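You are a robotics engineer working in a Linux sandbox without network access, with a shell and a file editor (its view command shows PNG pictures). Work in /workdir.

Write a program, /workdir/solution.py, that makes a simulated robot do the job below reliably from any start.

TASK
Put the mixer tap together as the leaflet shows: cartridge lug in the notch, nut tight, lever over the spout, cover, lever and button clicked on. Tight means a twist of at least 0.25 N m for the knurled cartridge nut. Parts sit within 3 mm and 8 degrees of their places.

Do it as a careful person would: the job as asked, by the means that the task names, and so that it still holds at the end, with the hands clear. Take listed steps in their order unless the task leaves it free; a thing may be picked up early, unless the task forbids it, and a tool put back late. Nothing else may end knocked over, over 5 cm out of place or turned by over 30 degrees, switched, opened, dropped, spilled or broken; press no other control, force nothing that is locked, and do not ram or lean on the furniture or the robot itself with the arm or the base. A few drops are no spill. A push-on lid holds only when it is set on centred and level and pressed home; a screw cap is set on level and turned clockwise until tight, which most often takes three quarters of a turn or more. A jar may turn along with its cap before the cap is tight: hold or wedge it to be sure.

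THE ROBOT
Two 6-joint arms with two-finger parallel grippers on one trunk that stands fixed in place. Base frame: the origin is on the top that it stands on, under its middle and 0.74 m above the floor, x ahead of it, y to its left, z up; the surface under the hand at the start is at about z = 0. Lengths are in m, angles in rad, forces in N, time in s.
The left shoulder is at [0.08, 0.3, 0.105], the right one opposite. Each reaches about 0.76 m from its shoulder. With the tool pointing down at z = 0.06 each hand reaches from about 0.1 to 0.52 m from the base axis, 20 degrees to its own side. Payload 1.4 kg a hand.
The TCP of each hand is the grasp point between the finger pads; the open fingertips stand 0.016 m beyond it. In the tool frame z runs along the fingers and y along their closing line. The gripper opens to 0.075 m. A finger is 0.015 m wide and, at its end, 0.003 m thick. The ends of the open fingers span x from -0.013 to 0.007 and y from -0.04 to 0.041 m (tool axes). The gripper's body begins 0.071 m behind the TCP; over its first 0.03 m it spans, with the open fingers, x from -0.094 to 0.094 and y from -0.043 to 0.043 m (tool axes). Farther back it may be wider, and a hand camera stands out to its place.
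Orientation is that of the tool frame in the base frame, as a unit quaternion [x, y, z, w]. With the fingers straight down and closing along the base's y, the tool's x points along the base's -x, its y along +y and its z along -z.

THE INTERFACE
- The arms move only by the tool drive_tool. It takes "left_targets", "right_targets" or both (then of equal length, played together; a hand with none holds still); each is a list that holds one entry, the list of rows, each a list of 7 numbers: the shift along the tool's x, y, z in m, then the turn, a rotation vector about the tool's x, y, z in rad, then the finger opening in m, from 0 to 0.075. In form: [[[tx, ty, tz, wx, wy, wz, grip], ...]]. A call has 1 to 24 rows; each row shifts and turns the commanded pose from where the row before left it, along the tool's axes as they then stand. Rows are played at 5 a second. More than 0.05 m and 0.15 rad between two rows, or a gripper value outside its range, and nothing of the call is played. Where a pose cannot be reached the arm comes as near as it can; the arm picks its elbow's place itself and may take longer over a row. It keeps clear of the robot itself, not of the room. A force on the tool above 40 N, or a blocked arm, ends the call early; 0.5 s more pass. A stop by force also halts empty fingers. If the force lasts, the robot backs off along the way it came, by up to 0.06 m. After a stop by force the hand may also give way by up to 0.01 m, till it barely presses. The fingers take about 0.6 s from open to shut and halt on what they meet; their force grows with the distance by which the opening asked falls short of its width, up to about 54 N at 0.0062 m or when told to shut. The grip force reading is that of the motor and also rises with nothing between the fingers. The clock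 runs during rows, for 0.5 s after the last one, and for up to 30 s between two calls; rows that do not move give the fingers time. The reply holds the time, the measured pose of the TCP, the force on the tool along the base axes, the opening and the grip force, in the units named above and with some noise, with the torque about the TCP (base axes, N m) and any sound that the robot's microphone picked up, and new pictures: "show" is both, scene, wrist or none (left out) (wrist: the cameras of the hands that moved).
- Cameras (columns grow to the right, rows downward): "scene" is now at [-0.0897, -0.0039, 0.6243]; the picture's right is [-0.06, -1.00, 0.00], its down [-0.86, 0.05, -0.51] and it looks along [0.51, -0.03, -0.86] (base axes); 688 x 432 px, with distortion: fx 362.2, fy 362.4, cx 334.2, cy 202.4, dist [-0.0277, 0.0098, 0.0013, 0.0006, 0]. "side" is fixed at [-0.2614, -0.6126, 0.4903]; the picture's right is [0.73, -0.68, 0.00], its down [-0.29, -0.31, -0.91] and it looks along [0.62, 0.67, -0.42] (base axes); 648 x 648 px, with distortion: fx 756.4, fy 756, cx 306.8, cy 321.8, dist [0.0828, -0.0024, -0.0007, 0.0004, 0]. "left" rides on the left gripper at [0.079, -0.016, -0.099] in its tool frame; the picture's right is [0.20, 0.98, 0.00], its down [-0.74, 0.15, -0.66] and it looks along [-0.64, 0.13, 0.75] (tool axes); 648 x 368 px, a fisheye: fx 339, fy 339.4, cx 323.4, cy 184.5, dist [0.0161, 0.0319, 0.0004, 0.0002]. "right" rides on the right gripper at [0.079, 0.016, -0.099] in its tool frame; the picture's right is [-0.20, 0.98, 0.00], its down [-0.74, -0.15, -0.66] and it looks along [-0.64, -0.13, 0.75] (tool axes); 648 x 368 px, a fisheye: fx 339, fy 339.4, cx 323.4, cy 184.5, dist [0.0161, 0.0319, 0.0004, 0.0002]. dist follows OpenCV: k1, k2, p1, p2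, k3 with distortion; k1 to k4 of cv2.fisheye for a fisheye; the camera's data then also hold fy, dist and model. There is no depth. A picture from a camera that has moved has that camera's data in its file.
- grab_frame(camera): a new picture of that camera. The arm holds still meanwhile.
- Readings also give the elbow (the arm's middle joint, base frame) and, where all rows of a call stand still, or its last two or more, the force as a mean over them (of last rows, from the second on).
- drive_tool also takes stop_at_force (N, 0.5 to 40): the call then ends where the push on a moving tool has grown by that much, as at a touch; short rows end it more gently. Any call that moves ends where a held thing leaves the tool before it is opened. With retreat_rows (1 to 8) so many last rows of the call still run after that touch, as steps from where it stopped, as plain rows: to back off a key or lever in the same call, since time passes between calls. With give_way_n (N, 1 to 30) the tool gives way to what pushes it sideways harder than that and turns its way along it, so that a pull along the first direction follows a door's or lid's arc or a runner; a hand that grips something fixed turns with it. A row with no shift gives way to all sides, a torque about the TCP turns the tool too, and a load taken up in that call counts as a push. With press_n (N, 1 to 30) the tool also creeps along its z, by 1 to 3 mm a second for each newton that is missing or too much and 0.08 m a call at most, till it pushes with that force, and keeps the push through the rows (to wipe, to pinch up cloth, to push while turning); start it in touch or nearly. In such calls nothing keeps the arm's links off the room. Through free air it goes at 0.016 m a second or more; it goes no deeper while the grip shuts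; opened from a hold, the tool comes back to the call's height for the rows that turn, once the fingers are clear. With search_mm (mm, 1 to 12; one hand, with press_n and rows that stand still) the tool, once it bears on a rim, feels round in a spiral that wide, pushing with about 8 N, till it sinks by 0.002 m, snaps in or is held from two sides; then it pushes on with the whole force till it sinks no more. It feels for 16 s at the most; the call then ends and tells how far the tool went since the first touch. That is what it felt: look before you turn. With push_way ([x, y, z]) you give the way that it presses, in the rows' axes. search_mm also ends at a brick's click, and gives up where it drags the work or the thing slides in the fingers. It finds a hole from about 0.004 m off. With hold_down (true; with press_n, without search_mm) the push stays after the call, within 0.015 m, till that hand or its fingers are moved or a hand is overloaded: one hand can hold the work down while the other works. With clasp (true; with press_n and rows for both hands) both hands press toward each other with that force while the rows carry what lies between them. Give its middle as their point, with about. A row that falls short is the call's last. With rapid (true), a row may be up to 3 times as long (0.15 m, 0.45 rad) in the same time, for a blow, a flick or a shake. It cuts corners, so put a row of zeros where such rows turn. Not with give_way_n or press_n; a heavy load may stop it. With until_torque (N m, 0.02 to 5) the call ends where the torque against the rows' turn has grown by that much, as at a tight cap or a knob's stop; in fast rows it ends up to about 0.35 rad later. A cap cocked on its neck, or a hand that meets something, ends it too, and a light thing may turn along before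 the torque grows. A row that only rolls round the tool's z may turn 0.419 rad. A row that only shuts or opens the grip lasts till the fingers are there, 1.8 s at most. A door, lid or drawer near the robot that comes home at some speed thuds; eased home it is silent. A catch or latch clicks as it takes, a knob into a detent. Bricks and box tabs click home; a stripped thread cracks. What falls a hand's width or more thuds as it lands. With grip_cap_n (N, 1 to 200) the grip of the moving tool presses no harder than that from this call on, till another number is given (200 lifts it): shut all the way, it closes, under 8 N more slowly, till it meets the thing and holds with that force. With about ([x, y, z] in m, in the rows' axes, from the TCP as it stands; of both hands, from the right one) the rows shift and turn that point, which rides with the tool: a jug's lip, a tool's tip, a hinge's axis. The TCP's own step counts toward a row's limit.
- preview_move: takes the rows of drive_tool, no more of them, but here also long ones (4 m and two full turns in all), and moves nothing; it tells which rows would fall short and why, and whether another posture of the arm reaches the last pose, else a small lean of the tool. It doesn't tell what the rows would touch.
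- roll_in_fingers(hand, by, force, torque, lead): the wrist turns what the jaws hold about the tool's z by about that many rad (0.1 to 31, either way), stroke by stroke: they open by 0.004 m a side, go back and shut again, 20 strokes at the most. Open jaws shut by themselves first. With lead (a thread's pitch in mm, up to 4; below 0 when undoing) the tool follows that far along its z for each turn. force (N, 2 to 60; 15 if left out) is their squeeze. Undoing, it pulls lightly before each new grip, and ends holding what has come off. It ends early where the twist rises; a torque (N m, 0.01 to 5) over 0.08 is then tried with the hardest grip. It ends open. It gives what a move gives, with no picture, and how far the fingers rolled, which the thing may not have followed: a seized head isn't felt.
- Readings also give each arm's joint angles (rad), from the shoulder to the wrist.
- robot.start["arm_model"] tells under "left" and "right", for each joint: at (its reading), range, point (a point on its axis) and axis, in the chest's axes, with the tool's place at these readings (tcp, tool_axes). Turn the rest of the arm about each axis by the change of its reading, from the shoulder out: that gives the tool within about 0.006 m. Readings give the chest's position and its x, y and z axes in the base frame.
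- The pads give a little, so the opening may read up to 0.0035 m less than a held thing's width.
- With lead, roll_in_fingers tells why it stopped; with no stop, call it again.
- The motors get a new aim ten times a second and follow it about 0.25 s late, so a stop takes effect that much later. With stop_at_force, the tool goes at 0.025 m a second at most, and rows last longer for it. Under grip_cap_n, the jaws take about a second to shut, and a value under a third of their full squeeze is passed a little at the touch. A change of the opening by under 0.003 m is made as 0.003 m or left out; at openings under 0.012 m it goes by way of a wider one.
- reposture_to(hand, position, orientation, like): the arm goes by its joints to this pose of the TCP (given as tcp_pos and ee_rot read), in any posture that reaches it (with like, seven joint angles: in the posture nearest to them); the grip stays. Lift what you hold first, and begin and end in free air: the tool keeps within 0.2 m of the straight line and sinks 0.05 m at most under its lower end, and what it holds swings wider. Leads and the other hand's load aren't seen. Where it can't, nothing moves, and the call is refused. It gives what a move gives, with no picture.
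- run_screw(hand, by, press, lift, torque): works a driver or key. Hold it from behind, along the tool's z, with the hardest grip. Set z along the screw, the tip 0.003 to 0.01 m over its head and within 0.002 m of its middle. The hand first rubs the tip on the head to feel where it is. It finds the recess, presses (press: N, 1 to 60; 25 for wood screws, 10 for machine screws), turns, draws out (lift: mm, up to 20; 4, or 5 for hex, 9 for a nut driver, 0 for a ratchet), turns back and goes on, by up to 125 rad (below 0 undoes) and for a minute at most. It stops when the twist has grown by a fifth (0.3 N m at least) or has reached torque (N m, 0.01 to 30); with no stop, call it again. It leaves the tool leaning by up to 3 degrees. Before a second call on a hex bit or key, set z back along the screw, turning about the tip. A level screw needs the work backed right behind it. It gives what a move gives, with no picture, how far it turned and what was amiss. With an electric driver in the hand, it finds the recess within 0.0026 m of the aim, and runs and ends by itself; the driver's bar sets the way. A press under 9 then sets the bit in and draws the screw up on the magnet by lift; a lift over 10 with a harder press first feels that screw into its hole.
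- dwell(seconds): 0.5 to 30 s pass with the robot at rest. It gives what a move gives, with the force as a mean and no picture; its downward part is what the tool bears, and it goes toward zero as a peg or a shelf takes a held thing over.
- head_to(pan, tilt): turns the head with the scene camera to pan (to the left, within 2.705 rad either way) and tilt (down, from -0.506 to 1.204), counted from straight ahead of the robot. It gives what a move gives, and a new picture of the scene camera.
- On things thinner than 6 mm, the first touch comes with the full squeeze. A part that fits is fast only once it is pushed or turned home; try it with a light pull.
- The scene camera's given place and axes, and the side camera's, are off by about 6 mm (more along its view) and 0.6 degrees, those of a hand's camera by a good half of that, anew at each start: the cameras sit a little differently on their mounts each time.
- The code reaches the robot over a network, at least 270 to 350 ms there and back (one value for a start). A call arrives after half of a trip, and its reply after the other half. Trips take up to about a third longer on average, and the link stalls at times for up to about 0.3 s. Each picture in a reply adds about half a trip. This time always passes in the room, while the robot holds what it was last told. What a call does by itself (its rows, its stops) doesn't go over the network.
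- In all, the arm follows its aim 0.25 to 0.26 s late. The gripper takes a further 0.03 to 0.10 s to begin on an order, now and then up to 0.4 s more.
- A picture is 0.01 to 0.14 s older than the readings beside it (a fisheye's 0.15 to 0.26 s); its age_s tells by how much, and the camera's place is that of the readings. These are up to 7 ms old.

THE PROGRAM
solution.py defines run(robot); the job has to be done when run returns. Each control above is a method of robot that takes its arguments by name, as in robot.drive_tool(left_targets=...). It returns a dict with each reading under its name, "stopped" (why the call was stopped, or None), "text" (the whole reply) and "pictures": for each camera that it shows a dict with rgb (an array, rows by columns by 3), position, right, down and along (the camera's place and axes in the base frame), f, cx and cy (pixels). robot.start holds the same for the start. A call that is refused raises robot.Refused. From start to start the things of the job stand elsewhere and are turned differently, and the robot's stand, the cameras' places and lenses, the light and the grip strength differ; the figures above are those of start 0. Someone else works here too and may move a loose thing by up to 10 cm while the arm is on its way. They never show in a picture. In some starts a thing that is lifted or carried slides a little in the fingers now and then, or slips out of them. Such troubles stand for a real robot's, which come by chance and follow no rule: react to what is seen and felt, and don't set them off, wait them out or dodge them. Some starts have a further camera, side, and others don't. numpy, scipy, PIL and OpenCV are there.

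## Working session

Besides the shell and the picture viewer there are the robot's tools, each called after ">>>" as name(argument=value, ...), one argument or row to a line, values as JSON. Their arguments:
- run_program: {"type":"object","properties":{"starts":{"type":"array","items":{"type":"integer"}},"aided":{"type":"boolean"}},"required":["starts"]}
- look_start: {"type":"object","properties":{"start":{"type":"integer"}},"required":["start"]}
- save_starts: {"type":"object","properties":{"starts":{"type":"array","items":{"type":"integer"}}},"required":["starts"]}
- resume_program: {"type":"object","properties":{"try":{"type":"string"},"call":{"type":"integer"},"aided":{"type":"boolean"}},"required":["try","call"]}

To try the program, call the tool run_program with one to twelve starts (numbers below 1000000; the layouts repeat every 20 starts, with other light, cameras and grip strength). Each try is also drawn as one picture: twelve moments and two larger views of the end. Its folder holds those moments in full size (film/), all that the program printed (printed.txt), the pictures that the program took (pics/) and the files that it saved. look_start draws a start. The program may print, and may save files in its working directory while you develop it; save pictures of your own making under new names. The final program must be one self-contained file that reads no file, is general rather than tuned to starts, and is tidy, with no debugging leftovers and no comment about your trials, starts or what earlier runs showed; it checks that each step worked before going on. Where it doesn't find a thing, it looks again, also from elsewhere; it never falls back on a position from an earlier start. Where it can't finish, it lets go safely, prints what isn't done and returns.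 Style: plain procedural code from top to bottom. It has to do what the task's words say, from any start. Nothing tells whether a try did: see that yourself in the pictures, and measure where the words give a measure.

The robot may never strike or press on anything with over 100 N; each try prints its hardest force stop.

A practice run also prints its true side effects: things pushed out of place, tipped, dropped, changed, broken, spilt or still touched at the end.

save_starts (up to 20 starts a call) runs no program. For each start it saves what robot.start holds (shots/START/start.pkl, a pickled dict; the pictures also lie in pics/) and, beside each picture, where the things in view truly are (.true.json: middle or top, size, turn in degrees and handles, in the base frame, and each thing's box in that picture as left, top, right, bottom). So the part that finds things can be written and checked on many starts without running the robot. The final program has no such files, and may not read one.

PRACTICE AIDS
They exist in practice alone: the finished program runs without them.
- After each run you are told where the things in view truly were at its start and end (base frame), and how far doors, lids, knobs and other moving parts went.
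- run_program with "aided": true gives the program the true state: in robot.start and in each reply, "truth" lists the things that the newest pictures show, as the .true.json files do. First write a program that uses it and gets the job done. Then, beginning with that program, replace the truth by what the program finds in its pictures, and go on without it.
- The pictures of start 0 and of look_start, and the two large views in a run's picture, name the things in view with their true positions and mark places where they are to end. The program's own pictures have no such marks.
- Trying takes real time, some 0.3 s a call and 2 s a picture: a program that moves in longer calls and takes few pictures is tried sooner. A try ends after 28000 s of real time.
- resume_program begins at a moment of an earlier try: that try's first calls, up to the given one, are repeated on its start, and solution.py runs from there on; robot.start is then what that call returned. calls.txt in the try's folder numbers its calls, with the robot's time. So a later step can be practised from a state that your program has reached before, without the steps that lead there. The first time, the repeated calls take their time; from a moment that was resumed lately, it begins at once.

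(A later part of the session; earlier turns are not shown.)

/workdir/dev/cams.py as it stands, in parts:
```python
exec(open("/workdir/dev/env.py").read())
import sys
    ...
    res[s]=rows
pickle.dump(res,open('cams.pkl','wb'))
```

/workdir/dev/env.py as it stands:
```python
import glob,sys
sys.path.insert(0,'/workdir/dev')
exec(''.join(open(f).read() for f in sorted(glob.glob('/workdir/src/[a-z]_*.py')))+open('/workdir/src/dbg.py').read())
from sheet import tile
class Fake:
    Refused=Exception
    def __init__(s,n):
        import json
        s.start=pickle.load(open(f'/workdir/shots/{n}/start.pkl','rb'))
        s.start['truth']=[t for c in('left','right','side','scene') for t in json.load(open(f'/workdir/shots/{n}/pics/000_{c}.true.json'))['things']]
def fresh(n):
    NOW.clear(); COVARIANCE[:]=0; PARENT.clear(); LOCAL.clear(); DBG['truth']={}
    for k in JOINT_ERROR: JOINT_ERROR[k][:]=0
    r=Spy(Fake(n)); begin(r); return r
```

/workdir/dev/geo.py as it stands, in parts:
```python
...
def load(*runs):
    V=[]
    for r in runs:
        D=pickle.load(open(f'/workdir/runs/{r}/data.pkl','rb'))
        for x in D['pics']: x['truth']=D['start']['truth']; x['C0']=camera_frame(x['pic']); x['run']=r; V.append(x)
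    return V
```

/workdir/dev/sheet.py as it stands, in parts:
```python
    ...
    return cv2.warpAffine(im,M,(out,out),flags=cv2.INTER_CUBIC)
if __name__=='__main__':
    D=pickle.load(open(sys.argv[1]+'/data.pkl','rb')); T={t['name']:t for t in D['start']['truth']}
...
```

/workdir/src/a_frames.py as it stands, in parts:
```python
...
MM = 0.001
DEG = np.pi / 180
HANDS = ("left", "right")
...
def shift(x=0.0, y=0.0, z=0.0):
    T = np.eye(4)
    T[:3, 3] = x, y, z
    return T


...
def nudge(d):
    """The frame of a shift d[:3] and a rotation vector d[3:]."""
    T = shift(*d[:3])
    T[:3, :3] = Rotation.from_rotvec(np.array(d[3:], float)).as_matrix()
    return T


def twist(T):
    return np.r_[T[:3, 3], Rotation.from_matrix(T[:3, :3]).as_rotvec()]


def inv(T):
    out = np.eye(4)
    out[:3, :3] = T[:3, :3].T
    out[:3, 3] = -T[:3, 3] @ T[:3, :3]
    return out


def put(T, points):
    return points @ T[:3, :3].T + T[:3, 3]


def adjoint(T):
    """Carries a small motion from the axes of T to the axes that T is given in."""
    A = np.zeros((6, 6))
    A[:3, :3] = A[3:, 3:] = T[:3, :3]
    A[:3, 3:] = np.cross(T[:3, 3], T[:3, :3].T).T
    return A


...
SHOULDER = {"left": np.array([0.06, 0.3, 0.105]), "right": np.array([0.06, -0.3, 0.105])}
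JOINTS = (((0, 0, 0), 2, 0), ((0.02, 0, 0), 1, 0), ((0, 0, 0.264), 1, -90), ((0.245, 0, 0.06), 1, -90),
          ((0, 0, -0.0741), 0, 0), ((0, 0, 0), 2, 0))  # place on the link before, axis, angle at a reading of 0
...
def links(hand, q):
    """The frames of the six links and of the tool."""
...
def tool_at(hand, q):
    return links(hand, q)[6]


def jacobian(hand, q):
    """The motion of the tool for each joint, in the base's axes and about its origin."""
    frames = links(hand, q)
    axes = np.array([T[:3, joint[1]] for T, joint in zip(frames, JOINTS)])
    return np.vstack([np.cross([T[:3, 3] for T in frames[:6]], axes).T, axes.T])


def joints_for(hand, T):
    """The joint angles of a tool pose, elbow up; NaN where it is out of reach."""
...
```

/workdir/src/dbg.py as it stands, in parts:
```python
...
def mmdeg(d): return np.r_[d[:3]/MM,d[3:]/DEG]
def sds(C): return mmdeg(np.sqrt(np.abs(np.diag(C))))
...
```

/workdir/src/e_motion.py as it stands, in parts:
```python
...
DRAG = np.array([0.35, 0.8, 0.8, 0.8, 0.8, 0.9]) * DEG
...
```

```bash
cd /workdir/dev; cat > reg.py <<'EOF'
exec(open("/workdir/dev/env.py").read())
from scipy.optimize import minimize
res=pickle.load(open('cams.pkl','rb'))
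MASS=[(1,(0,0,0.13),1.0),(2,(0.12,0,0.05),0.9),(3,(0.02,0,-0.04),0.4),(4,(0,0,0),0.35),(6,(0,0,-0.1),0.7)]
def grav(hand,q):
    F=links(hand,q); t=np.zeros(6)
    for l,p,m in MASS:
        P=put(F[l],np.array(p)); 
        for j in range(min(l,5)+1):
            t[j]+=F[j][:3,JOINTS[j][1]]@np.cross(P-F[j][:3,3],[0,0,-9.81*m])
    return t
def groups(hand,r):
    q=r['q']; F=links(hand,q); C=r['C']; A=adjoint(inv(C)); J=A@jacobian(hand,q); g=grav(hand,q); lag=np.clip((r['aim']-q)/DRAG,-1,1)
    G={}
    G['zero']=J*DEG
    G['mount t']=np.eye(6)[:,:3]*MM; G['mount r']=np.eye(6)[:,3:]*DEG
    B=A@adjoint(shift(*SHOULDER[hand])); G['base t']=B[:,:3]*MM; G['base r']=B[:,3:]*DEG
    G['grav']=J*(g/STIFF)
    G['gsign']=J*np.tanh(g/0.1)*DEG
    G['gain']=J*(q-[0,0,1.7,1,0,0])*0.01
    G['sin']=np.hstack([J*np.sin(q),J*np.cos(q)])*DEG
    G['sin2']=np.hstack([J*np.sin(2*q),J*np.cos(2*q)])*DEG
    G['lag']=J*lag*DEG
    G['link t']=np.hstack([(A@adjoint(f))[:,:3] for f in F[:6]])*MM
    G['link r']=np.hstack([(A@adjoint(f))[:,3:] for f in F[:6]])*DEG
    return G,J
STIFF=np.array([70,80,80,15,15,15.])
arms=[]
for s,rows in res.items():
    for hand in HANDS:
        R=[r for r in rows if r['hand']==hand and len(r['out'])>=3 and np.median(list(r['out'].values()))>0.6 and sds(r['D']).max()<2]
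        y=[twist(inv(r['read'])@r['C']) for r in R]; 
        # second-order: fit zero+mount nonlinearly first
        x=np.zeros(12)
        M0=inv(tool_at(hand,R[0]['q']))@R[0]['read']
        for it in range(5):
            Y=np.concatenate([twist(inv(tool_at(hand,r['q']+x[:6])@M0@nudge(x[6:]))@r['C'])*[1,1,1,.2,.2,.2] for r in R])
            X=np.vstack([np.hstack([adjoint(inv(r['C']))@jacobian(hand,r['q']+x[:6]),np.eye(6)])*np.array([1,1,1,.2,.2,.2])[:,None] for r in R])
            P=np.diag(0.003/np.r_[[0.04]*6,[0.004]*3,[0.007]*3])
            x+=np.linalg.lstsq(np.vstack([X,P]),np.r_[Y,-P@x],rcond=None)[0]
        Y=np.array([twist(inv(tool_at(hand,r['q']+x[:6])@M0@nudge(x[6:]))@r['C']) for r in R])
        print(s,hand,len(R),'zero',x[:6]/DEG,'mount',mmdeg(x[6:]),'res',mmdeg(Y.std(0)))
        GG=[groups(hand,r) for r in R]; G={k:np.vstack([g[0][k] for g in GG]) for k in GG[0][0]}
        y=Y.ravel()+G['zero']@x[:6]/DEG+np.hstack([G['mount t']/MM,G['mount r']/DEG])@x[6:]
        from scipy.linalg import block_diag
        arms.append(dict(s=s,hand=hand,R=R,G=G,y=y,N=block_diag(*[r['D'] for r in R]),P=block_diag(*[g[1]@g[1].T*DEG**2 for g in GG])))
names=list(arms[0]['G'])
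for a in arms: a['K']=[a['G'][k]@a['G'][k].T for k in names]+[a['N'],a['P']]
def nll(l,use):
    v=np.exp(2*l)*use; tot=0; gr=np.zeros(len(l))
    for a in arms:
        K=sum(w*k for w,k in zip(v,a['K']))*1e6; Ki=np.linalg.inv(K); al=Ki@a['y']*1e3; tot+=0.5*(a['y']@al*1e3+np.linalg.slogdet(K)[1])
        W=Ki-np.outer(al,al); gr+=[w*1e6*np.sum(W*k) for w,k in zip(v,a['K'])]
    return tot,gr
if __name__=='__main__':
  for sel in (['zero','mount t','mount r'],names):
    use=np.array([n in sel for n in names]+[1,1],float)
    o=minimize(nll,np.zeros(len(use))-0.5,args=(use,),jac=True,method='L-BFGS-B')
    print(round(o.fun,1),{n:round(float(np.exp(l)),2) for n,l,u in zip(names+['noise','play'],o.x,use) if u})
  v=np.exp(2*o.x)
  for a in arms:
    K=sum(w*k for w,k in zip(v,a['K'])); al=np.linalg.solve(K,a['y'])
    print(a['s'],a['hand'])
    for n,w in zip(names,v):
        if w>0.003: print('    ',n,(w*a['G'][n].T@al).round(2))
EOF
python3 reg.py
```

```text
5 left 22 zero [-0.01  0.6  -0.23  0.92  1.24  1.31] mount [-0.82 -0.87 -4.81  0.09  0.03  0.01] res [1.77 1.44 1.79 0.41 0.35 0.25]
5 right 22 zero [ 1.08 -0.94  1.52 -1.92 -1.62  1.22] mount [-1.96  3.53 -7.62 -0.16  0.22  0.21] res [1.31 2.01 1.1  0.47 0.41 0.41]
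8 left 22 zero [ 0.18  0.1   0.37 -0.04 -0.48 -1.54] mount [ -0.41  -0.94 -10.98   0.3    0.03   0.12] res [0.9  1.09 1.04 0.45 0.35 0.29]
8 right 22 zero [ 2.21 -2.13  4.13 -6.21 -1.56 -4.08] mount [ 0.45  6.43 -8.6   0.05 -0.35 -0.13] res [5.9  6.88 4.06 0.88 0.69 0.81]
27 left 16 zero [ 1.34  2.5  -2.25  3.74 -0.03  0.71] mount [ 0.81 -3.04  3.58  0.05 -0.03 -0.08] res [2.93 3.14 1.9  0.35 0.35 0.29]
27 right 21 zero [ 1.52 -4.94  6.51 -8.09 -2.09  1.94] mount [ 1.87  4.96 -6.93  0.12  0.08 -0.05] res [6.9  6.39 5.84 0.55 0.44 0.33]
36 left 22 zero [ 1.43  1.64 -1.25  3.75  0.98 -2.46] mount [-0.27 -1.18  6.61 -0.04 -0.03  0.07] res [2.79 3.57 3.01 0.49 0.4  0.3 ]
36 right 22 zero [ 0.24 -0.73  1.39 -1.52 -0.07  1.3 ] mount [ 0.34  3.97  5.37 -0.12  0.11  0.04] res [1.58 1.73 0.86 0.43 0.34 0.27]
2501.6 {'zero': 2.52, 'mount t': 5.58, 'mount r': 0.1, 'noise': 5.26, 'play': 0.3}
1190.6 {'zero': 1.75, 'mount t': 3.62, 'mount r': 0.21, 'base t': 8.64, 'base r': 0.78, 'grav': 0.11, 'gsign': 0.07, 'gain': 0.0, 'sin': 0.0, 'sin2': 0.09, 'lag': 0.08, 'link t': 0.33, 'link r': 0.06, 'noise': 1.15, 'play': 0.04}
5 left
     zero [-0.05  0.43  0.54  0.71  0.92  1.67]
     mount t [-0.38 -0.67 -5.45]
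     mount r [ 0.1   0.04 -0.03]
     base t [ 5.82 -0.07 -1.24]
     base r [ 0.01 -1.18 -0.01]
     grav [ 0.    0.03  0.06  0.1   0.14 -0.03]
     gsign [ 0.    0.    0.    0.06 -0.02 -0.  ]
     sin2 [ 0.04 -0.01  0.03 -0.01 -0.19 -0.04 -0.05  0.06 -0.01 -0.01 -0.02 -0.  ]
     lag [-0.18 -0.02  0.05  0.06 -0.08 -0.07]
     link t [-0.07 -0.23 -0.   -0.   -0.23  0.01 -0.14 -0.23 -0.03  0.23 -0.23  0.02  0.23  0.14  0.04 -0.01  0.03  0.04]
     link r [ 0.01  0.   -0.    0.02  0.   -0.02  0.02  0.   -0.02 -0.01  0.   -0.01  0.   -0.06  0.   -0.    0.02  0.  ]
5 right
     zero [ 0.23  0.15  1.27 -2.03 -1.27  1.56]
     mount t [-2.18  2.99 -6.8 ]
     mount r [-0.02  0.34  0.26]
     base t [-3.31  2.43  0.15]
     base r [ 0.16 -1.14  0.04]
     grav [ 0.    0.02 -0.03  0.13  0.18  0.04]
     gsign [ 0.    0.    0.    0.07 -0.04  0.01]
     sin2 [-0.04  0.    0.01 -0.03 -0.11  0.04  0.11  0.09 -0.02 -0.07 -0.04 -0.04]
     lag [-0.1  -0.02  0.01 -0.   -0.    0.  ]
     link t [-0.15 -0.    0.   -0.01 -0.    0.04  0.   -0.   -0.03  0.19 -0.    0.11  0.19  0.35  0.06 -0.01  0.01  0.06]
     link r [-0.    0.    0.    0.04  0.    0.   -0.03  0.    0.01 -0.   -0.    0.01 -0.   -0.03  0.    0.04 -0.01  0.  ]
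8 left
     zero [ 0.23  0.18  0.15  0.64 -0.92 -1.44]
     mount t [ -0.11  -0.67 -11.56]
     mount r [ 0.42 -0.04  0.03]
     base t [ 2.16 -0.15 -4.19]
     base r [ 0.04 -1.16  0.05]
     grav [ 0.    0.1  -0.07  0.08  0.07 -0.02]
     gsign [ 0.    0.08  0.    0.11  0.   -0.02]
     sin2 [-0.01  0.02 -0.02  0.07 -0.23 -0.05  0.01 -0.01  0.01 -0.03  0.06 -0.05]
     lag [-0.08 -0.07 -0.04  0.02 -0.01 -0.02]
     link t [ 0.03 -0.02 -0.01  0.   -0.02 -0.11  0.17 -0.02  0.05  0.13 -0.02 -0.14  0.13 -0.04  0.07 -0.08 -0.03  0.07]
     link r [ 0.01  0.    0.   -0.07  0.    0.05  0.04  0.   -0.05 -0.    0.   -0.01 -0.   -0.02 -0.   -0.01  0.05 -0.  ]
8 right
     zero [ 0.38  0.52  0.63 -4.76 -0.77 -3.22]
     mount t [-0.41  1.31 -0.94]
     mount r [ 0.04  0.02 -0.04]
     base t [-18.38  -2.7    0.38]
     base r [-0.29 -1.57  0.08]
     grav [ 0.    0.07 -0.05  0.12  0.03 -0.02]
     gsign [ 0.    0.    0.    0.05  0.01 -0.05]
     sin2 [-0.08  0.    0.02  0.02 -0.2  -0.01 -0.    0.02 -0.    0.02  0.02 -0.  ]
     lag [-0.16 -0.    0.    0.1  -0.06 -0.02]
     link t [ 0.28 -0.03  0.   -0.   -0.03 -0.02  0.08 -0.03 -0.03  0.06 -0.03 -0.32  0.06  0.33  0.03  0.02 -0.09  0.03]
     link r [ 0.06  0.    0.    0.04  0.    0.05  0.02  0.    0.01 -0.   -0.01  0.04 -0.    0.04 -0.    0.01 -0.01 -0.  ]
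27 left
     zero [ 0.3   0.36  0.07  3.87 -0.31  1.81]
     mount t [ 0.65 -0.96  1.44]
     mount r [-0.06  0.05 -0.04]
     base t [16.08 -0.57 -6.13]
     base r [ 0.12 -0.76  0.06]
     grav [ 0.    0.04 -0.06  0.13  0.08 -0.02]
     gsign [ 0.    0.    0.    0.06 -0.   -0.  ]
     sin2 [ 0.01  0.05  0.02  0.02 -0.1   0.04 -0.03  0.02 -0.09  0.05  0.05 -0.03]
     lag [-0.16  0.03  0.05 -0.01 -0.07 -0.03]
     link t [-0.18 -0.18 -0.01  0.   -0.18 -0.01 -0.23 -0.18 -0.02  0.14 -0.18  0.15  0.14 -0.24 -0.01  0.06  0.1  -0.01]
     link r [ 0.05  0.    0.   -0.03  0.    0.04  0.05  0.    0.   -0.01  0.01 -0.02 -0.   -0.03  0.    0.02 -0.01  0.  ]
27 right
     zero [ 0.25 -0.04 -0.13 -6.15 -1.62  2.96]
     mount t [ 2.28  0.46 -0.68]
     mount r [ 0.39  0.13 -0.05]
     base t [-26.5    6.04  -1.12]
     base r [-0.12 -1.08  0.05]
     grav [0.   0.09 0.02 0.09 0.03 0.02]
     gsign [ 0.   -0.   -0.    0.02  0.03  0.01]
     sin2 [-0.1   0.02 -0.08 -0.03 -0.17 -0.01 -0.08  0.    0.08 -0.04 -0.02 -0.04]
     lag [-0.09 -0.03  0.03 -0.01 -0.03 -0.09]
     link t [ 0.   -0.14 -0.    0.   -0.14  0.17  0.12 -0.14 -0.02  0.1  -0.14 -0.03  0.1   0.27  0.01 -0.    0.07  0.01]
     link r [-0.02 -0.    0.    0.03 -0.   -0.01 -0.06 -0.   -0.02 -0.01 -0.01  0.03 -0.   -0.01  0.    0.02  0.02  0.  ]
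36 left
     zero [-0.01 -0.03  0.47  3.65  0.87 -0.81]
     mount t [-1.21  1.4   2.75]
     mount r [-0.15  0.07  0.07]
     base t [16.93 -0.75 -5.1 ]
     base r [-0.02 -1.03 -0.  ]
     grav [ 0.    0.1  -0.04  0.13  0.15 -0.02]
     gsign [0.   0.08 0.   0.08 0.05 0.02]
     sin2 [-0.04 -0.01 -0.05  0.05 -0.08 -0.02  0.01  0.07  0.01 -0.03 -0.01 -0.06]
     lag [-0.13 -0.06  0.02  0.02 -0.02 -0.07]
     link t [-0.15 -0.13 -0.01 -0.   -0.13  0.12 -0.02 -0.13  0.02  0.16 -0.13  0.09  0.16 -0.09 -0.02  0.14  0.08 -0.02]
     link r [ 0.05  0.   -0.   -0.05 -0.    0.01  0.06  0.   -0.07 -0.    0.   -0.04  0.   -0.   -0.    0.02 -0.01 -0.  ]
36 right
     zero [-0.02 -0.02  0.76 -1.23  0.06  1.53]
     mount t [0.38 1.48 7.57]
     mount r [-0.06  0.1   0.02]
     base t [-2.18  0.94  0.32]
     base r [ 0.01 -0.97 -0.  ]
     grav [ 0.    0.1  -0.02  0.15  0.13 -0.01]
     gsign [ 0.    0.05  0.    0.04 -0.04  0.02]
     sin2 [-0.07  0.03  0.01 -0.01 -0.17  0.04  0.07  0.03  0.03 -0.07  0.01 -0.02]
     lag [-0.09 -0.02  0.02 -0.03 -0.05 -0.06]
     link t [-0.14  0.01  0.   -0.01  0.01  0.01  0.21  0.01  0.03  0.02  0.01  0.1   0.02 -0.01 -0.05  0.04  0.02 -0.05]
     link r [-0.02 -0.   -0.    0.   -0.   -0.02 -0.01  0.   -0.01  0.   -0.   -0.04  0.   -0.01  0.    0.01 -0.01  0.  ]
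```

```bash
cd /workdir/dev; cat > reg2.py <<'EOF'
src=open('reg.py').read().split("if __name__")[0].replace("print(s,hand,len(R)","0 and print(s,hand,len(R)")
exec(src)
# joint model with shared terms
for a in arms:
    hand=a['hand']; q0=np.array([0,0.44,1.32,1.39,0,0]); T=tool_at(hand,q0); Jp=(adjoint(inv(shift(*T[:3,3])))@jacobian(hand,q0))[:3]
    a['G']['zero']=a['G']['zero']-a['G']['base t']/MM@Jp*DEG
y=np.concatenate([a['y'] for a in arms]); 
own=['zero','mount t','mount r','base t','base r','lag','sin2','grav','link t']; shared=['zero','base t','base r','grav','gsign','gain','sin','sin2','lag','link t','link r','mount t','mount r']
Ks=[block_diag(*[a['G'][k]@a['G'][k].T for a in arms]) for k in own]; XS={k:np.vstack([a['G'][k] for a in arms]) for k in shared}
Ks+=[XS[k]@XS[k].T for k in shared]+[block_diag(*[a['N'] for a in arms]),block_diag(*[a['P'] for a in arms])]
lab=own+['S '+k for k in shared]+['noise','play']
def f(l):
    v=np.exp(2*l); K=sum(w*k for w,k in zip(v,Ks))*1e6; Ki=np.linalg.inv(K); al=Ki@y*1e3; W=Ki-np.outer(al,al)
    return 0.5*(y@al*1e3+np.linalg.slogdet(K)[1]),np.array([w*1e6*np.sum(W*k) for w,k in zip(v,Ks)])
o=minimize(f,np.zeros(len(Ks))-0.7,jac=True,method='L-BFGS-B',options=dict(maxiter=60))
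print(o.fun,{n:round(float(np.exp(l)),2) for n,l in zip(lab,o.x)})
v=np.exp(2*o.x); K=sum(w*k for w,k in zip(v,Ks)); al=np.linalg.solve(K,y)
for k,w in zip(shared,v[len(own):]):
    if w>0.001: print('S',k,(w*XS[k].T@al).round(2))
i=0
for a in arms:
    b=al[i:i+len(a['y'])]; i+=len(a['y']); print(a['s'],a['hand'],*[f"{k} {(w*a['G'][k].T@b).round(2)}" for k,w in zip(own,v) if w>0.003])
EOF
time python3 reg2.py
```

```text
1047.7171596070666 {'zero': 1.71, 'mount t': 3.63, 'mount r': 0.21, 'base t': 0.52, 'base r': 0.15, 'lag': 0.02, 'sin2': 0.0, 'grav': 0.0, 'link t': 0.31, 'S zero': 0.04, 'S base t': 2.27, 'S base r': 0.72, 'S grav': 0.08, 'S gsign': 0.09, 'S gain': 0.07, 'S sin': 0.03, 'S sin2': 0.09, 'S lag': 0.07, 'S link t': 0.22, 'S link r': 0.03, 'S mount t': 0.14, 'S mount r': 0.01, 'noise': 1.13, 'play': 0.05}
S zero [ 0. -0.  0. -0. -0.  0.]
S base t [-0.11 -0.17 -3.39]
S base r [-0.05 -1.19  0.07]
S grav [ 0.    0.07  0.02  0.11  0.11 -0.03]
S gsign [ 0.    0.15  0.03  0.08 -0.03 -0.02]
S gain [-0.09  0.01 -0.01 -0.01  0.02 -0.03]
S sin [-0.02  0.    0.   -0.   -0.   -0.01 -0.    0.01  0.    0.   -0.   -0.01]
S sin2 [-0.01  0.02 -0.01 -0.02 -0.24 -0.    0.02  0.12  0.04  0.   -0.   -0.03]
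S lag [-0.16 -0.01  0.02  0.03 -0.05 -0.05]
S link t [-0.05 -0.08 -0.03  0.   -0.08 -0.05  0.06 -0.08 -0.05  0.21 -0.08  0.04  0.21  0.12  0.03  0.1   0.08  0.03]
S mount t [-0.    0.   -0.02]
5 left zero [-0.23 -0.05  0.55  0.87  0.9   1.63] mount t [-0.58 -0.79 -5.4 ] mount r [ 0.09  0.03 -0.06] base t [-0.11  0.    0.29] base r [ 0.04 -0.01 -0.  ] link t [ 0.12 -0.15  0.1  -0.08 -0.15 -0.06 -0.01 -0.15  0.1   0.14 -0.15 -0.06  0.14  0.03  0.03 -0.02  0.03  0.03]
5 right zero [ 0.33 -0.4   1.06 -1.77 -1.29  1.55] mount t [-2.36  2.5  -6.45] mount r [-0.09  0.39  0.24] base t [ 0.04 -0.17 -0.02] base r [ 0.23 -0.03 -0.08] link t [-0.05  0.02 -0.01  0.01  0.02 -0.04  0.1   0.02 -0.    0.19  0.02  0.06  0.19  0.26  0.05 -0.    0.01  0.05]
8 left zero [ 0.24  0.16 -0.27  0.78 -0.92 -1.46] mount t [ -0.18  -1.19 -11.46] mount r [ 0.46 -0.06  0.03] base t [-0.1  -0.1   0.12] base r [ 0.04 -0.02 -0.04] link t [ 0.04  0.09  0.04 -0.05  0.09 -0.17  0.07  0.09  0.07  0.05  0.09 -0.16  0.05 -0.11  0.06 -0.07 -0.02  0.06]
8 right zero [ 0.38  0.29  0.23 -4.59 -0.67 -3.15] mount t [-0.53  0.71 -0.6 ] mount r [ 0.03 -0.01 -0.04] base t [-0.08  0.15 -1.07] base r [-0.2  -0.39  0.07] link t [ 0.29 -0.04 -0.38  0.13 -0.04 -0.24  0.09 -0.04 -0.4  -0.08 -0.04 -0.36 -0.08  0.39  0.02  0.04 -0.09  0.02]
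27 left zero [ 0.32  0.23 -0.12  3.86 -0.26  1.77] mount t [ 0.6  -1.58  2.09] mount r [-0.04  0.06 -0.07] base t [ 0.23 -0.17 -0.02] base r [-0.02  0.13 -0.08] link t [-0.18 -0.09 -0.01  0.08 -0.09 -0.04 -0.27 -0.09 -0.05  0.13 -0.09  0.27  0.13 -0.25 -0.02  0.06  0.09 -0.02]
27 right zero [ 0.2  -0.3   0.25 -6.47 -1.7   2.98] mount t [ 2.17 -0.31 -0.27] mount r [ 0.4   0.13 -0.05] base t [-0.27  0.03 -0.02] base r [-0.09  0.03  0.01] link t [ 0.06 -0.13 -0.01 -0.09 -0.13  0.13  0.25 -0.13  0.01 -0.01 -0.13 -0.07 -0.01  0.18 -0.01  0.02  0.06 -0.01]
36 left zero [-0.28  0.04  0.34  3.73  0.87 -0.86] mount t [-1.25  1.51  2.76] mount r [-0.22  0.03  0.09] base t [ 0.02  0.3  -0.12] base r [-0.07  0.09  0.14] link t [-0.29  0.02 -0.04  0.02  0.02  0.12 -0.2   0.02 -0.07  0.04  0.02  0.16  0.04 -0.11 -0.01  0.13  0.08 -0.01]
36 right zero [-0.02 -0.11  0.51 -1.09  0.05  1.5 ] mount t [0.3  1.25 7.77] mount r [-0.08  0.11  0.  ] base t [ 0.26 -0.05  0.65] base r [ 0.05  0.14 -0.02] link t [-0.09  0.1   0.23 -0.02  0.1   0.2   0.1   0.1   0.24 -0.04  0.1   0.24 -0.04 -0.15 -0.05  0.04  0.02 -0.05]
real	0m10.417s
user	0m19.026s
sys	0m0.793s
```

```bash
cd /workdir/dev; cat > reg3.py <<'EOF'
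src=open('reg.py').read().split("if __name__")[0].replace("print(s,hand,len(R)","0 and print(s,hand,len(R)")
exec(src)
def feats(hand,r):
    q=r['q']; F=links(hand,q); C=r['C']; A=adjoint(inv(C)); J=A@jacobian(hand,q); g=grav(hand,q); lag=np.clip((r['aim']-q)/DRAG,-1,1); B=A@adjoint(shift(*SHOULDER[hand])); side=1 if hand=='left' else -1
    f={}
    for i,n in enumerate(('x','y','z','rx','ry','rz')):
        f['base '+n]=B[:,i]*(MM if i<3 else DEG); f['base side '+n]=B[:,i]*(MM if i<3 else DEG)*side
    for j in range(6):
        f[f'zero{j}']=J[:,j]*DEG; f[f'lag{j}']=J[:,j]*lag[j]*DEG; f[f'gain{j}']=J[:,j]*(q[j]-[0,.44,1.32,1.39,0,0][j])*DEG
        f[f'grav{j}']=J[:,j]*g[j]*DEG
        for w in (0.03,0.15): f[f'gsign{j} {w}']=J[:,j]*np.tanh(g[j]/w)*DEG
        for nm,P in (('tcp',F[6][:3,3]),('hand',put(F[6],np.array([0,0,-0.1]))),('wrist',F[4][:3,3]),('elbow',F[2][:3,3])):
            f[f'arm{j} {nm}']=J[:,j]*(F[j][:3,JOINTS[j][1]]@np.cross(P-F[j][:3,3],[0,0,-1]))*DEG
        for i,n in enumerate(('x','y','z','rx','ry','rz')): f[f'link{j} {n}']=(A@adjoint(F[j]))[:,i]*(MM if i<3 else DEG)
    return f
for a in arms:
    hand=a['hand']; q0=np.array([0,0.44,1.32,1.39,0,0]); T=tool_at(hand,q0); Jp=(adjoint(inv(shift(*T[:3,3])))@jacobian(hand,q0))[:3]
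    a['G']['zero']=(a['G']['zero']-a['G']['base t']/MM@Jp*DEG)*np.array([.4,.4,.6,3.5,1.1,2.1])
    ff=[feats(hand,r) for r in a['R']]; a['f']={k:np.concatenate([x[k] for x in ff]) for k in ff[0]}
y=np.concatenate([a['y'] for a in arms]); 
own={'zero':1,'mount t':3.6,'mount r':.22,'base t':.5,'base r':.12,'link t':.2}
def whiten(play):
    K=block_diag(*[sum(s*s*a['G'][k]@a['G'][k].T for k,s in own.items())+1.3*a['N']+play**2*a['P'] for a in arms]); L=np.linalg.cholesky(K); return np.linalg.inv(L),np.log(np.diag(L)).sum()
W,ld=whiten(0.07); X={k:W@np.concatenate([a['f'][k] for a in arms]) for k in arms[0]['f']}; yw=W@y; sel=[]
print(len(y),yw@yw)
def chi(s): 
    A=np.array([X[k] for k in s]).T; c=np.linalg.lstsq(A,yw,rcond=None)[0]; return np.sum((yw-A@c)**2),c
for it in range(12):
    k=min((k for k in X if k not in sel),key=lambda k:chi(sel+[k])[0]); sel.append(k)
    for _ in range(2):
      for i in range(len(sel)):
        rest=sel[:i]+sel[i+1:]; sel[i]=min((k for k in X if k not in rest),key=lambda k:chi(rest+[k])[0])
    c2,c=chi(sel); print(round(c2),dict(zip(sel,c.round(2).tolist())))
EOF
time python3 reg3.py
```

```text
1014 2509.199866205482
1968 {'base z': -6.51}
1569 {'base z': -7.93, 'base ry': -0.99}
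1384 {'base z': -7.34, 'base ry': -0.99, 'gsign3 0.15': 0.2}
1220 {'base z': -7.39, 'base ry': -1.0, 'gsign3 0.15': 0.19, 'lag0': -0.18}
1041 {'link0 ry': 1.23, 'base ry': -1.19, 'gsign3 0.15': 0.25, 'lag0': -0.19, 'arm4 tcp': 3.14}
916 {'link0 ry': 1.27, 'base ry': -1.16, 'grav3': 0.59, 'lag0': -0.18, 'arm4 tcp': 3.54, 'gain1': 0.41}
874 {'base z': -5.15, 'base ry': -1.17, 'grav3': 0.59, 'lag0': -0.18, 'arm4 tcp': 3.46, 'arm1 elbow': 1.37, 'gsign1 0.15': 0.29}
860 {'base z': -4.11, 'base ry': -1.18, 'arm3 tcp': 2.44, 'lag0': -0.18, 'arm4 tcp': 3.45, 'grav1': 0.05, 'gsign1 0.15': 0.26, 'gsign3 0.15': 0.1}
850 {'base z': -5.26, 'base ry': -1.19, 'arm3 tcp': 2.59, 'lag0': -0.18, 'arm4 tcp': 3.13, 'arm1 elbow': 1.3, 'gsign1 0.15': 0.29, 'gsign3 0.15': 0.09, 'lag4': -0.08}
841 {'base z': -4.29, 'base ry': -1.2, 'arm3 tcp': 2.39, 'lag0': -0.17, 'arm4 tcp': 3.17, 'grav1': 0.05, 'gsign1 0.15': 0.27, 'gsign3 0.15': 0.1, 'lag4': -0.08, 'gain0': -0.07}
835 {'base z': -4.26, 'base ry': -1.21, 'arm3 tcp': 2.38, 'lag0': -0.17, 'arm4 tcp': 3.96, 'grav1': 0.05, 'gsign1 0.15': 0.27, 'gsign3 0.15': 0.1, 'lag4': -0.07, 'gain0': -0.07, 'gsign4 0.15': -0.08}
828 {'base z': -4.09, 'base ry': -1.21, 'arm3 tcp': 2.54, 'lag0': -0.17, 'arm4 tcp': 3.23, 'arm1 hand': 3.53, 'gsign1 0.15': 0.27, 'gsign3 0.15': 0.1, 'lag4': -0.08, 'gain0': -0.07, 'link0 y': -0.45, 'arm1 tcp': -2.35}
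real	0m3.704s
user	0m4.394s
sys	0m0.150s
```

```bash
cd /workdir/dev; cat > reg4.py <<'EOF'
src=open('reg3.py').read().split("for it in range(12)")[0]
src=src.replace("    f={}\n","    f={}\n    for j in range(6): f[f'dir{j}']=J[:,j]*r['dir'][j]*DEG\n").replace("def feats(","""
for a in arms:
    L=pickle.load(open(f'/workdir/runs/016_start{a["s"]}/log.pkl','rb')); G=[i for i,l in enumerate(L) if l['n']=='grab_frame']
    for r in a['R']:
        l=L[G[r['k']-1]-1]; h=a['hand']; row=l['k'][h+'_targets'][0][-1]; T=l['aim'][h]
        if len(l['k'][h+'_targets'][0])==24: print('long')
        r['dir']=np.clip((joints_for(h,T@inv(nudge(np.array(row[:6]))))-joints_for(h,T))/DRAG,-1,1)
def feats(""",1)
exec(src)
for s in (['base z','base ry','arm3 tcp','arm4 tcp','arm1 tcp','zero1','lag0'],['base z','base ry','arm3 tcp','arm4 tcp','arm1 tcp','zero1','dir0'],['base z','base ry','arm3 tcp','arm4 tcp','arm1 tcp','dir0'],['base z','base ry','arm3 tcp','arm4 tcp','arm1 elbow','gsign1 0.15','dir0'],['base z','base ry','arm3 tcp','arm4 tcp','arm1 tcp','arm2 tcp','zero1','dir0','lag0','dir1','dir2','dir3','dir4','dir5','gsign3 0.15']):
    c2,c=chi(s); print(round(c2),dict(zip(s,c.round(2).tolist())))
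s=['base z','base ry','arm3 tcp','arm4 tcp','arm1 tcp','dir0']
for play in (0.02,0.04,0.06,0.08,0.1,0.14):
    W,ld=whiten(play); X={k:W@np.concatenate([a['f'][k] for a in arms]) for k in s}; yw=W@y; print(play,chi(s)[0]/2+ld)
a=arms[0]; print(np.array([[r['dir'][0],(r['aim']-r['q'])[0]/DRAG[0]] for r in a['R']]).T)
EOF
time python3 reg4.py
```

```text
long
long
long
1014 2509.199866205482
997 {'base z': -3.83, 'base ry': -1.15, 'arm3 tcp': 2.86, 'arm4 tcp': 3.19, 'arm1 tcp': 0.92, 'zero1': 0.33, 'lag0': -0.19}
946 {'base z': -3.61, 'base ry': -1.18, 'arm3 tcp': 2.89, 'arm4 tcp': 3.26, 'arm1 tcp': 0.84, 'zero1': 0.4, 'dir0': -0.13}
952 {'base z': -5.5, 'base ry': -1.16, 'arm3 tcp': 2.87, 'arm4 tcp': 3.21, 'arm1 tcp': 0.98, 'dir0': -0.13}
838 {'base z': -5.12, 'base ry': -1.19, 'arm3 tcp': 3.48, 'arm4 tcp': 3.47, 'arm1 elbow': 1.25, 'gsign1 0.15': 0.29, 'dir0': -0.12}
855 {'base z': -4.72, 'base ry': -1.19, 'arm3 tcp': 2.14, 'arm4 tcp': 3.06, 'arm1 tcp': 1.01, 'arm2 tcp': -0.69, 'zero1': 0.31, 'dir0': -0.11, 'lag0': -0.07, 'dir1': 0.0, 'dir2': 0.01, 'dir3': 0.0, 'dir4': -0.03, 'dir5': -0.04, 'gsign3 0.15': 0.14}
0.02 -5759.018519503782
0.04 -5921.965252208657
0.06 -5950.240264045703
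0.08 -5933.240423084202
0.1 -5898.491551726335
0.14 -5811.234031873166
[[ 0.46 -1.    1.   -1.    1.   -1.   -0.64 -1.   -1.   -1.    1.   -1.    1.   -1.    1.   -1.    1.   -0.86  1.   -1.    1.   -1.  ]
 [ 1.05 -0.86  0.38 -0.49  0.41 -0.79 -0.57 -0.62  0.86 -0.03  0.63 -0.12  0.36 -0.76  0.51 -0.96  0.52 -0.42  0.8  -0.41  0.78 -0.71]]
real	0m1.947s
user	0m2.310s
sys	0m0.142s
```

```bash
cd /workdir/dev; cat > reg5.py <<'EOF'
exec(open('reg4.py').read().split("for s in ([")[0])
s=['base z','base ry','arm3 tcp','arm4 tcp','arm1 tcp','dir0']
W,ld=whiten(0.06); X={k:W@np.concatenate([a['f'][k] for a in arms]) for k in s}; yw=W@y; c=chi(s)[1]; print(c)
for a in arms:
    a['y']=a['y']-sum(w*a['f'][k] for w,k in zip(c,s)); Js=[groups(a['hand'],r)[1] for r in a['R']]
    a['K']=[a['G'][k]@a['G'][k].T for k in own]+[a['N']]+[block_diag(*[np.outer(J[:,j],J[:,j])*DEG**2 for J in Js]) for j in range(6)]
o=minimize(nll,np.zeros(13)-1,args=(np.ones(13),),jac=True,method='L-BFGS-B'); print(dict(zip(list(own)+['noise']+list(range(6)),np.exp(o.x).round(3).tolist())))
EOF
python3 reg5.py | tail -2
```

```text
[-5.52 -1.16  2.76  3.21  0.98 -0.13]
{'zero': 0.886, 'mount t': 3.521, 'mount r': 0.233, 'base t': 0.002, 'base r': 0.121, 'link t': 0.551, 'noise': 1.093, 0: 0.058, 1: 0.076, 2: 0.0, 3: 0.091, 4: 0.05, 5: 0.057}
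```

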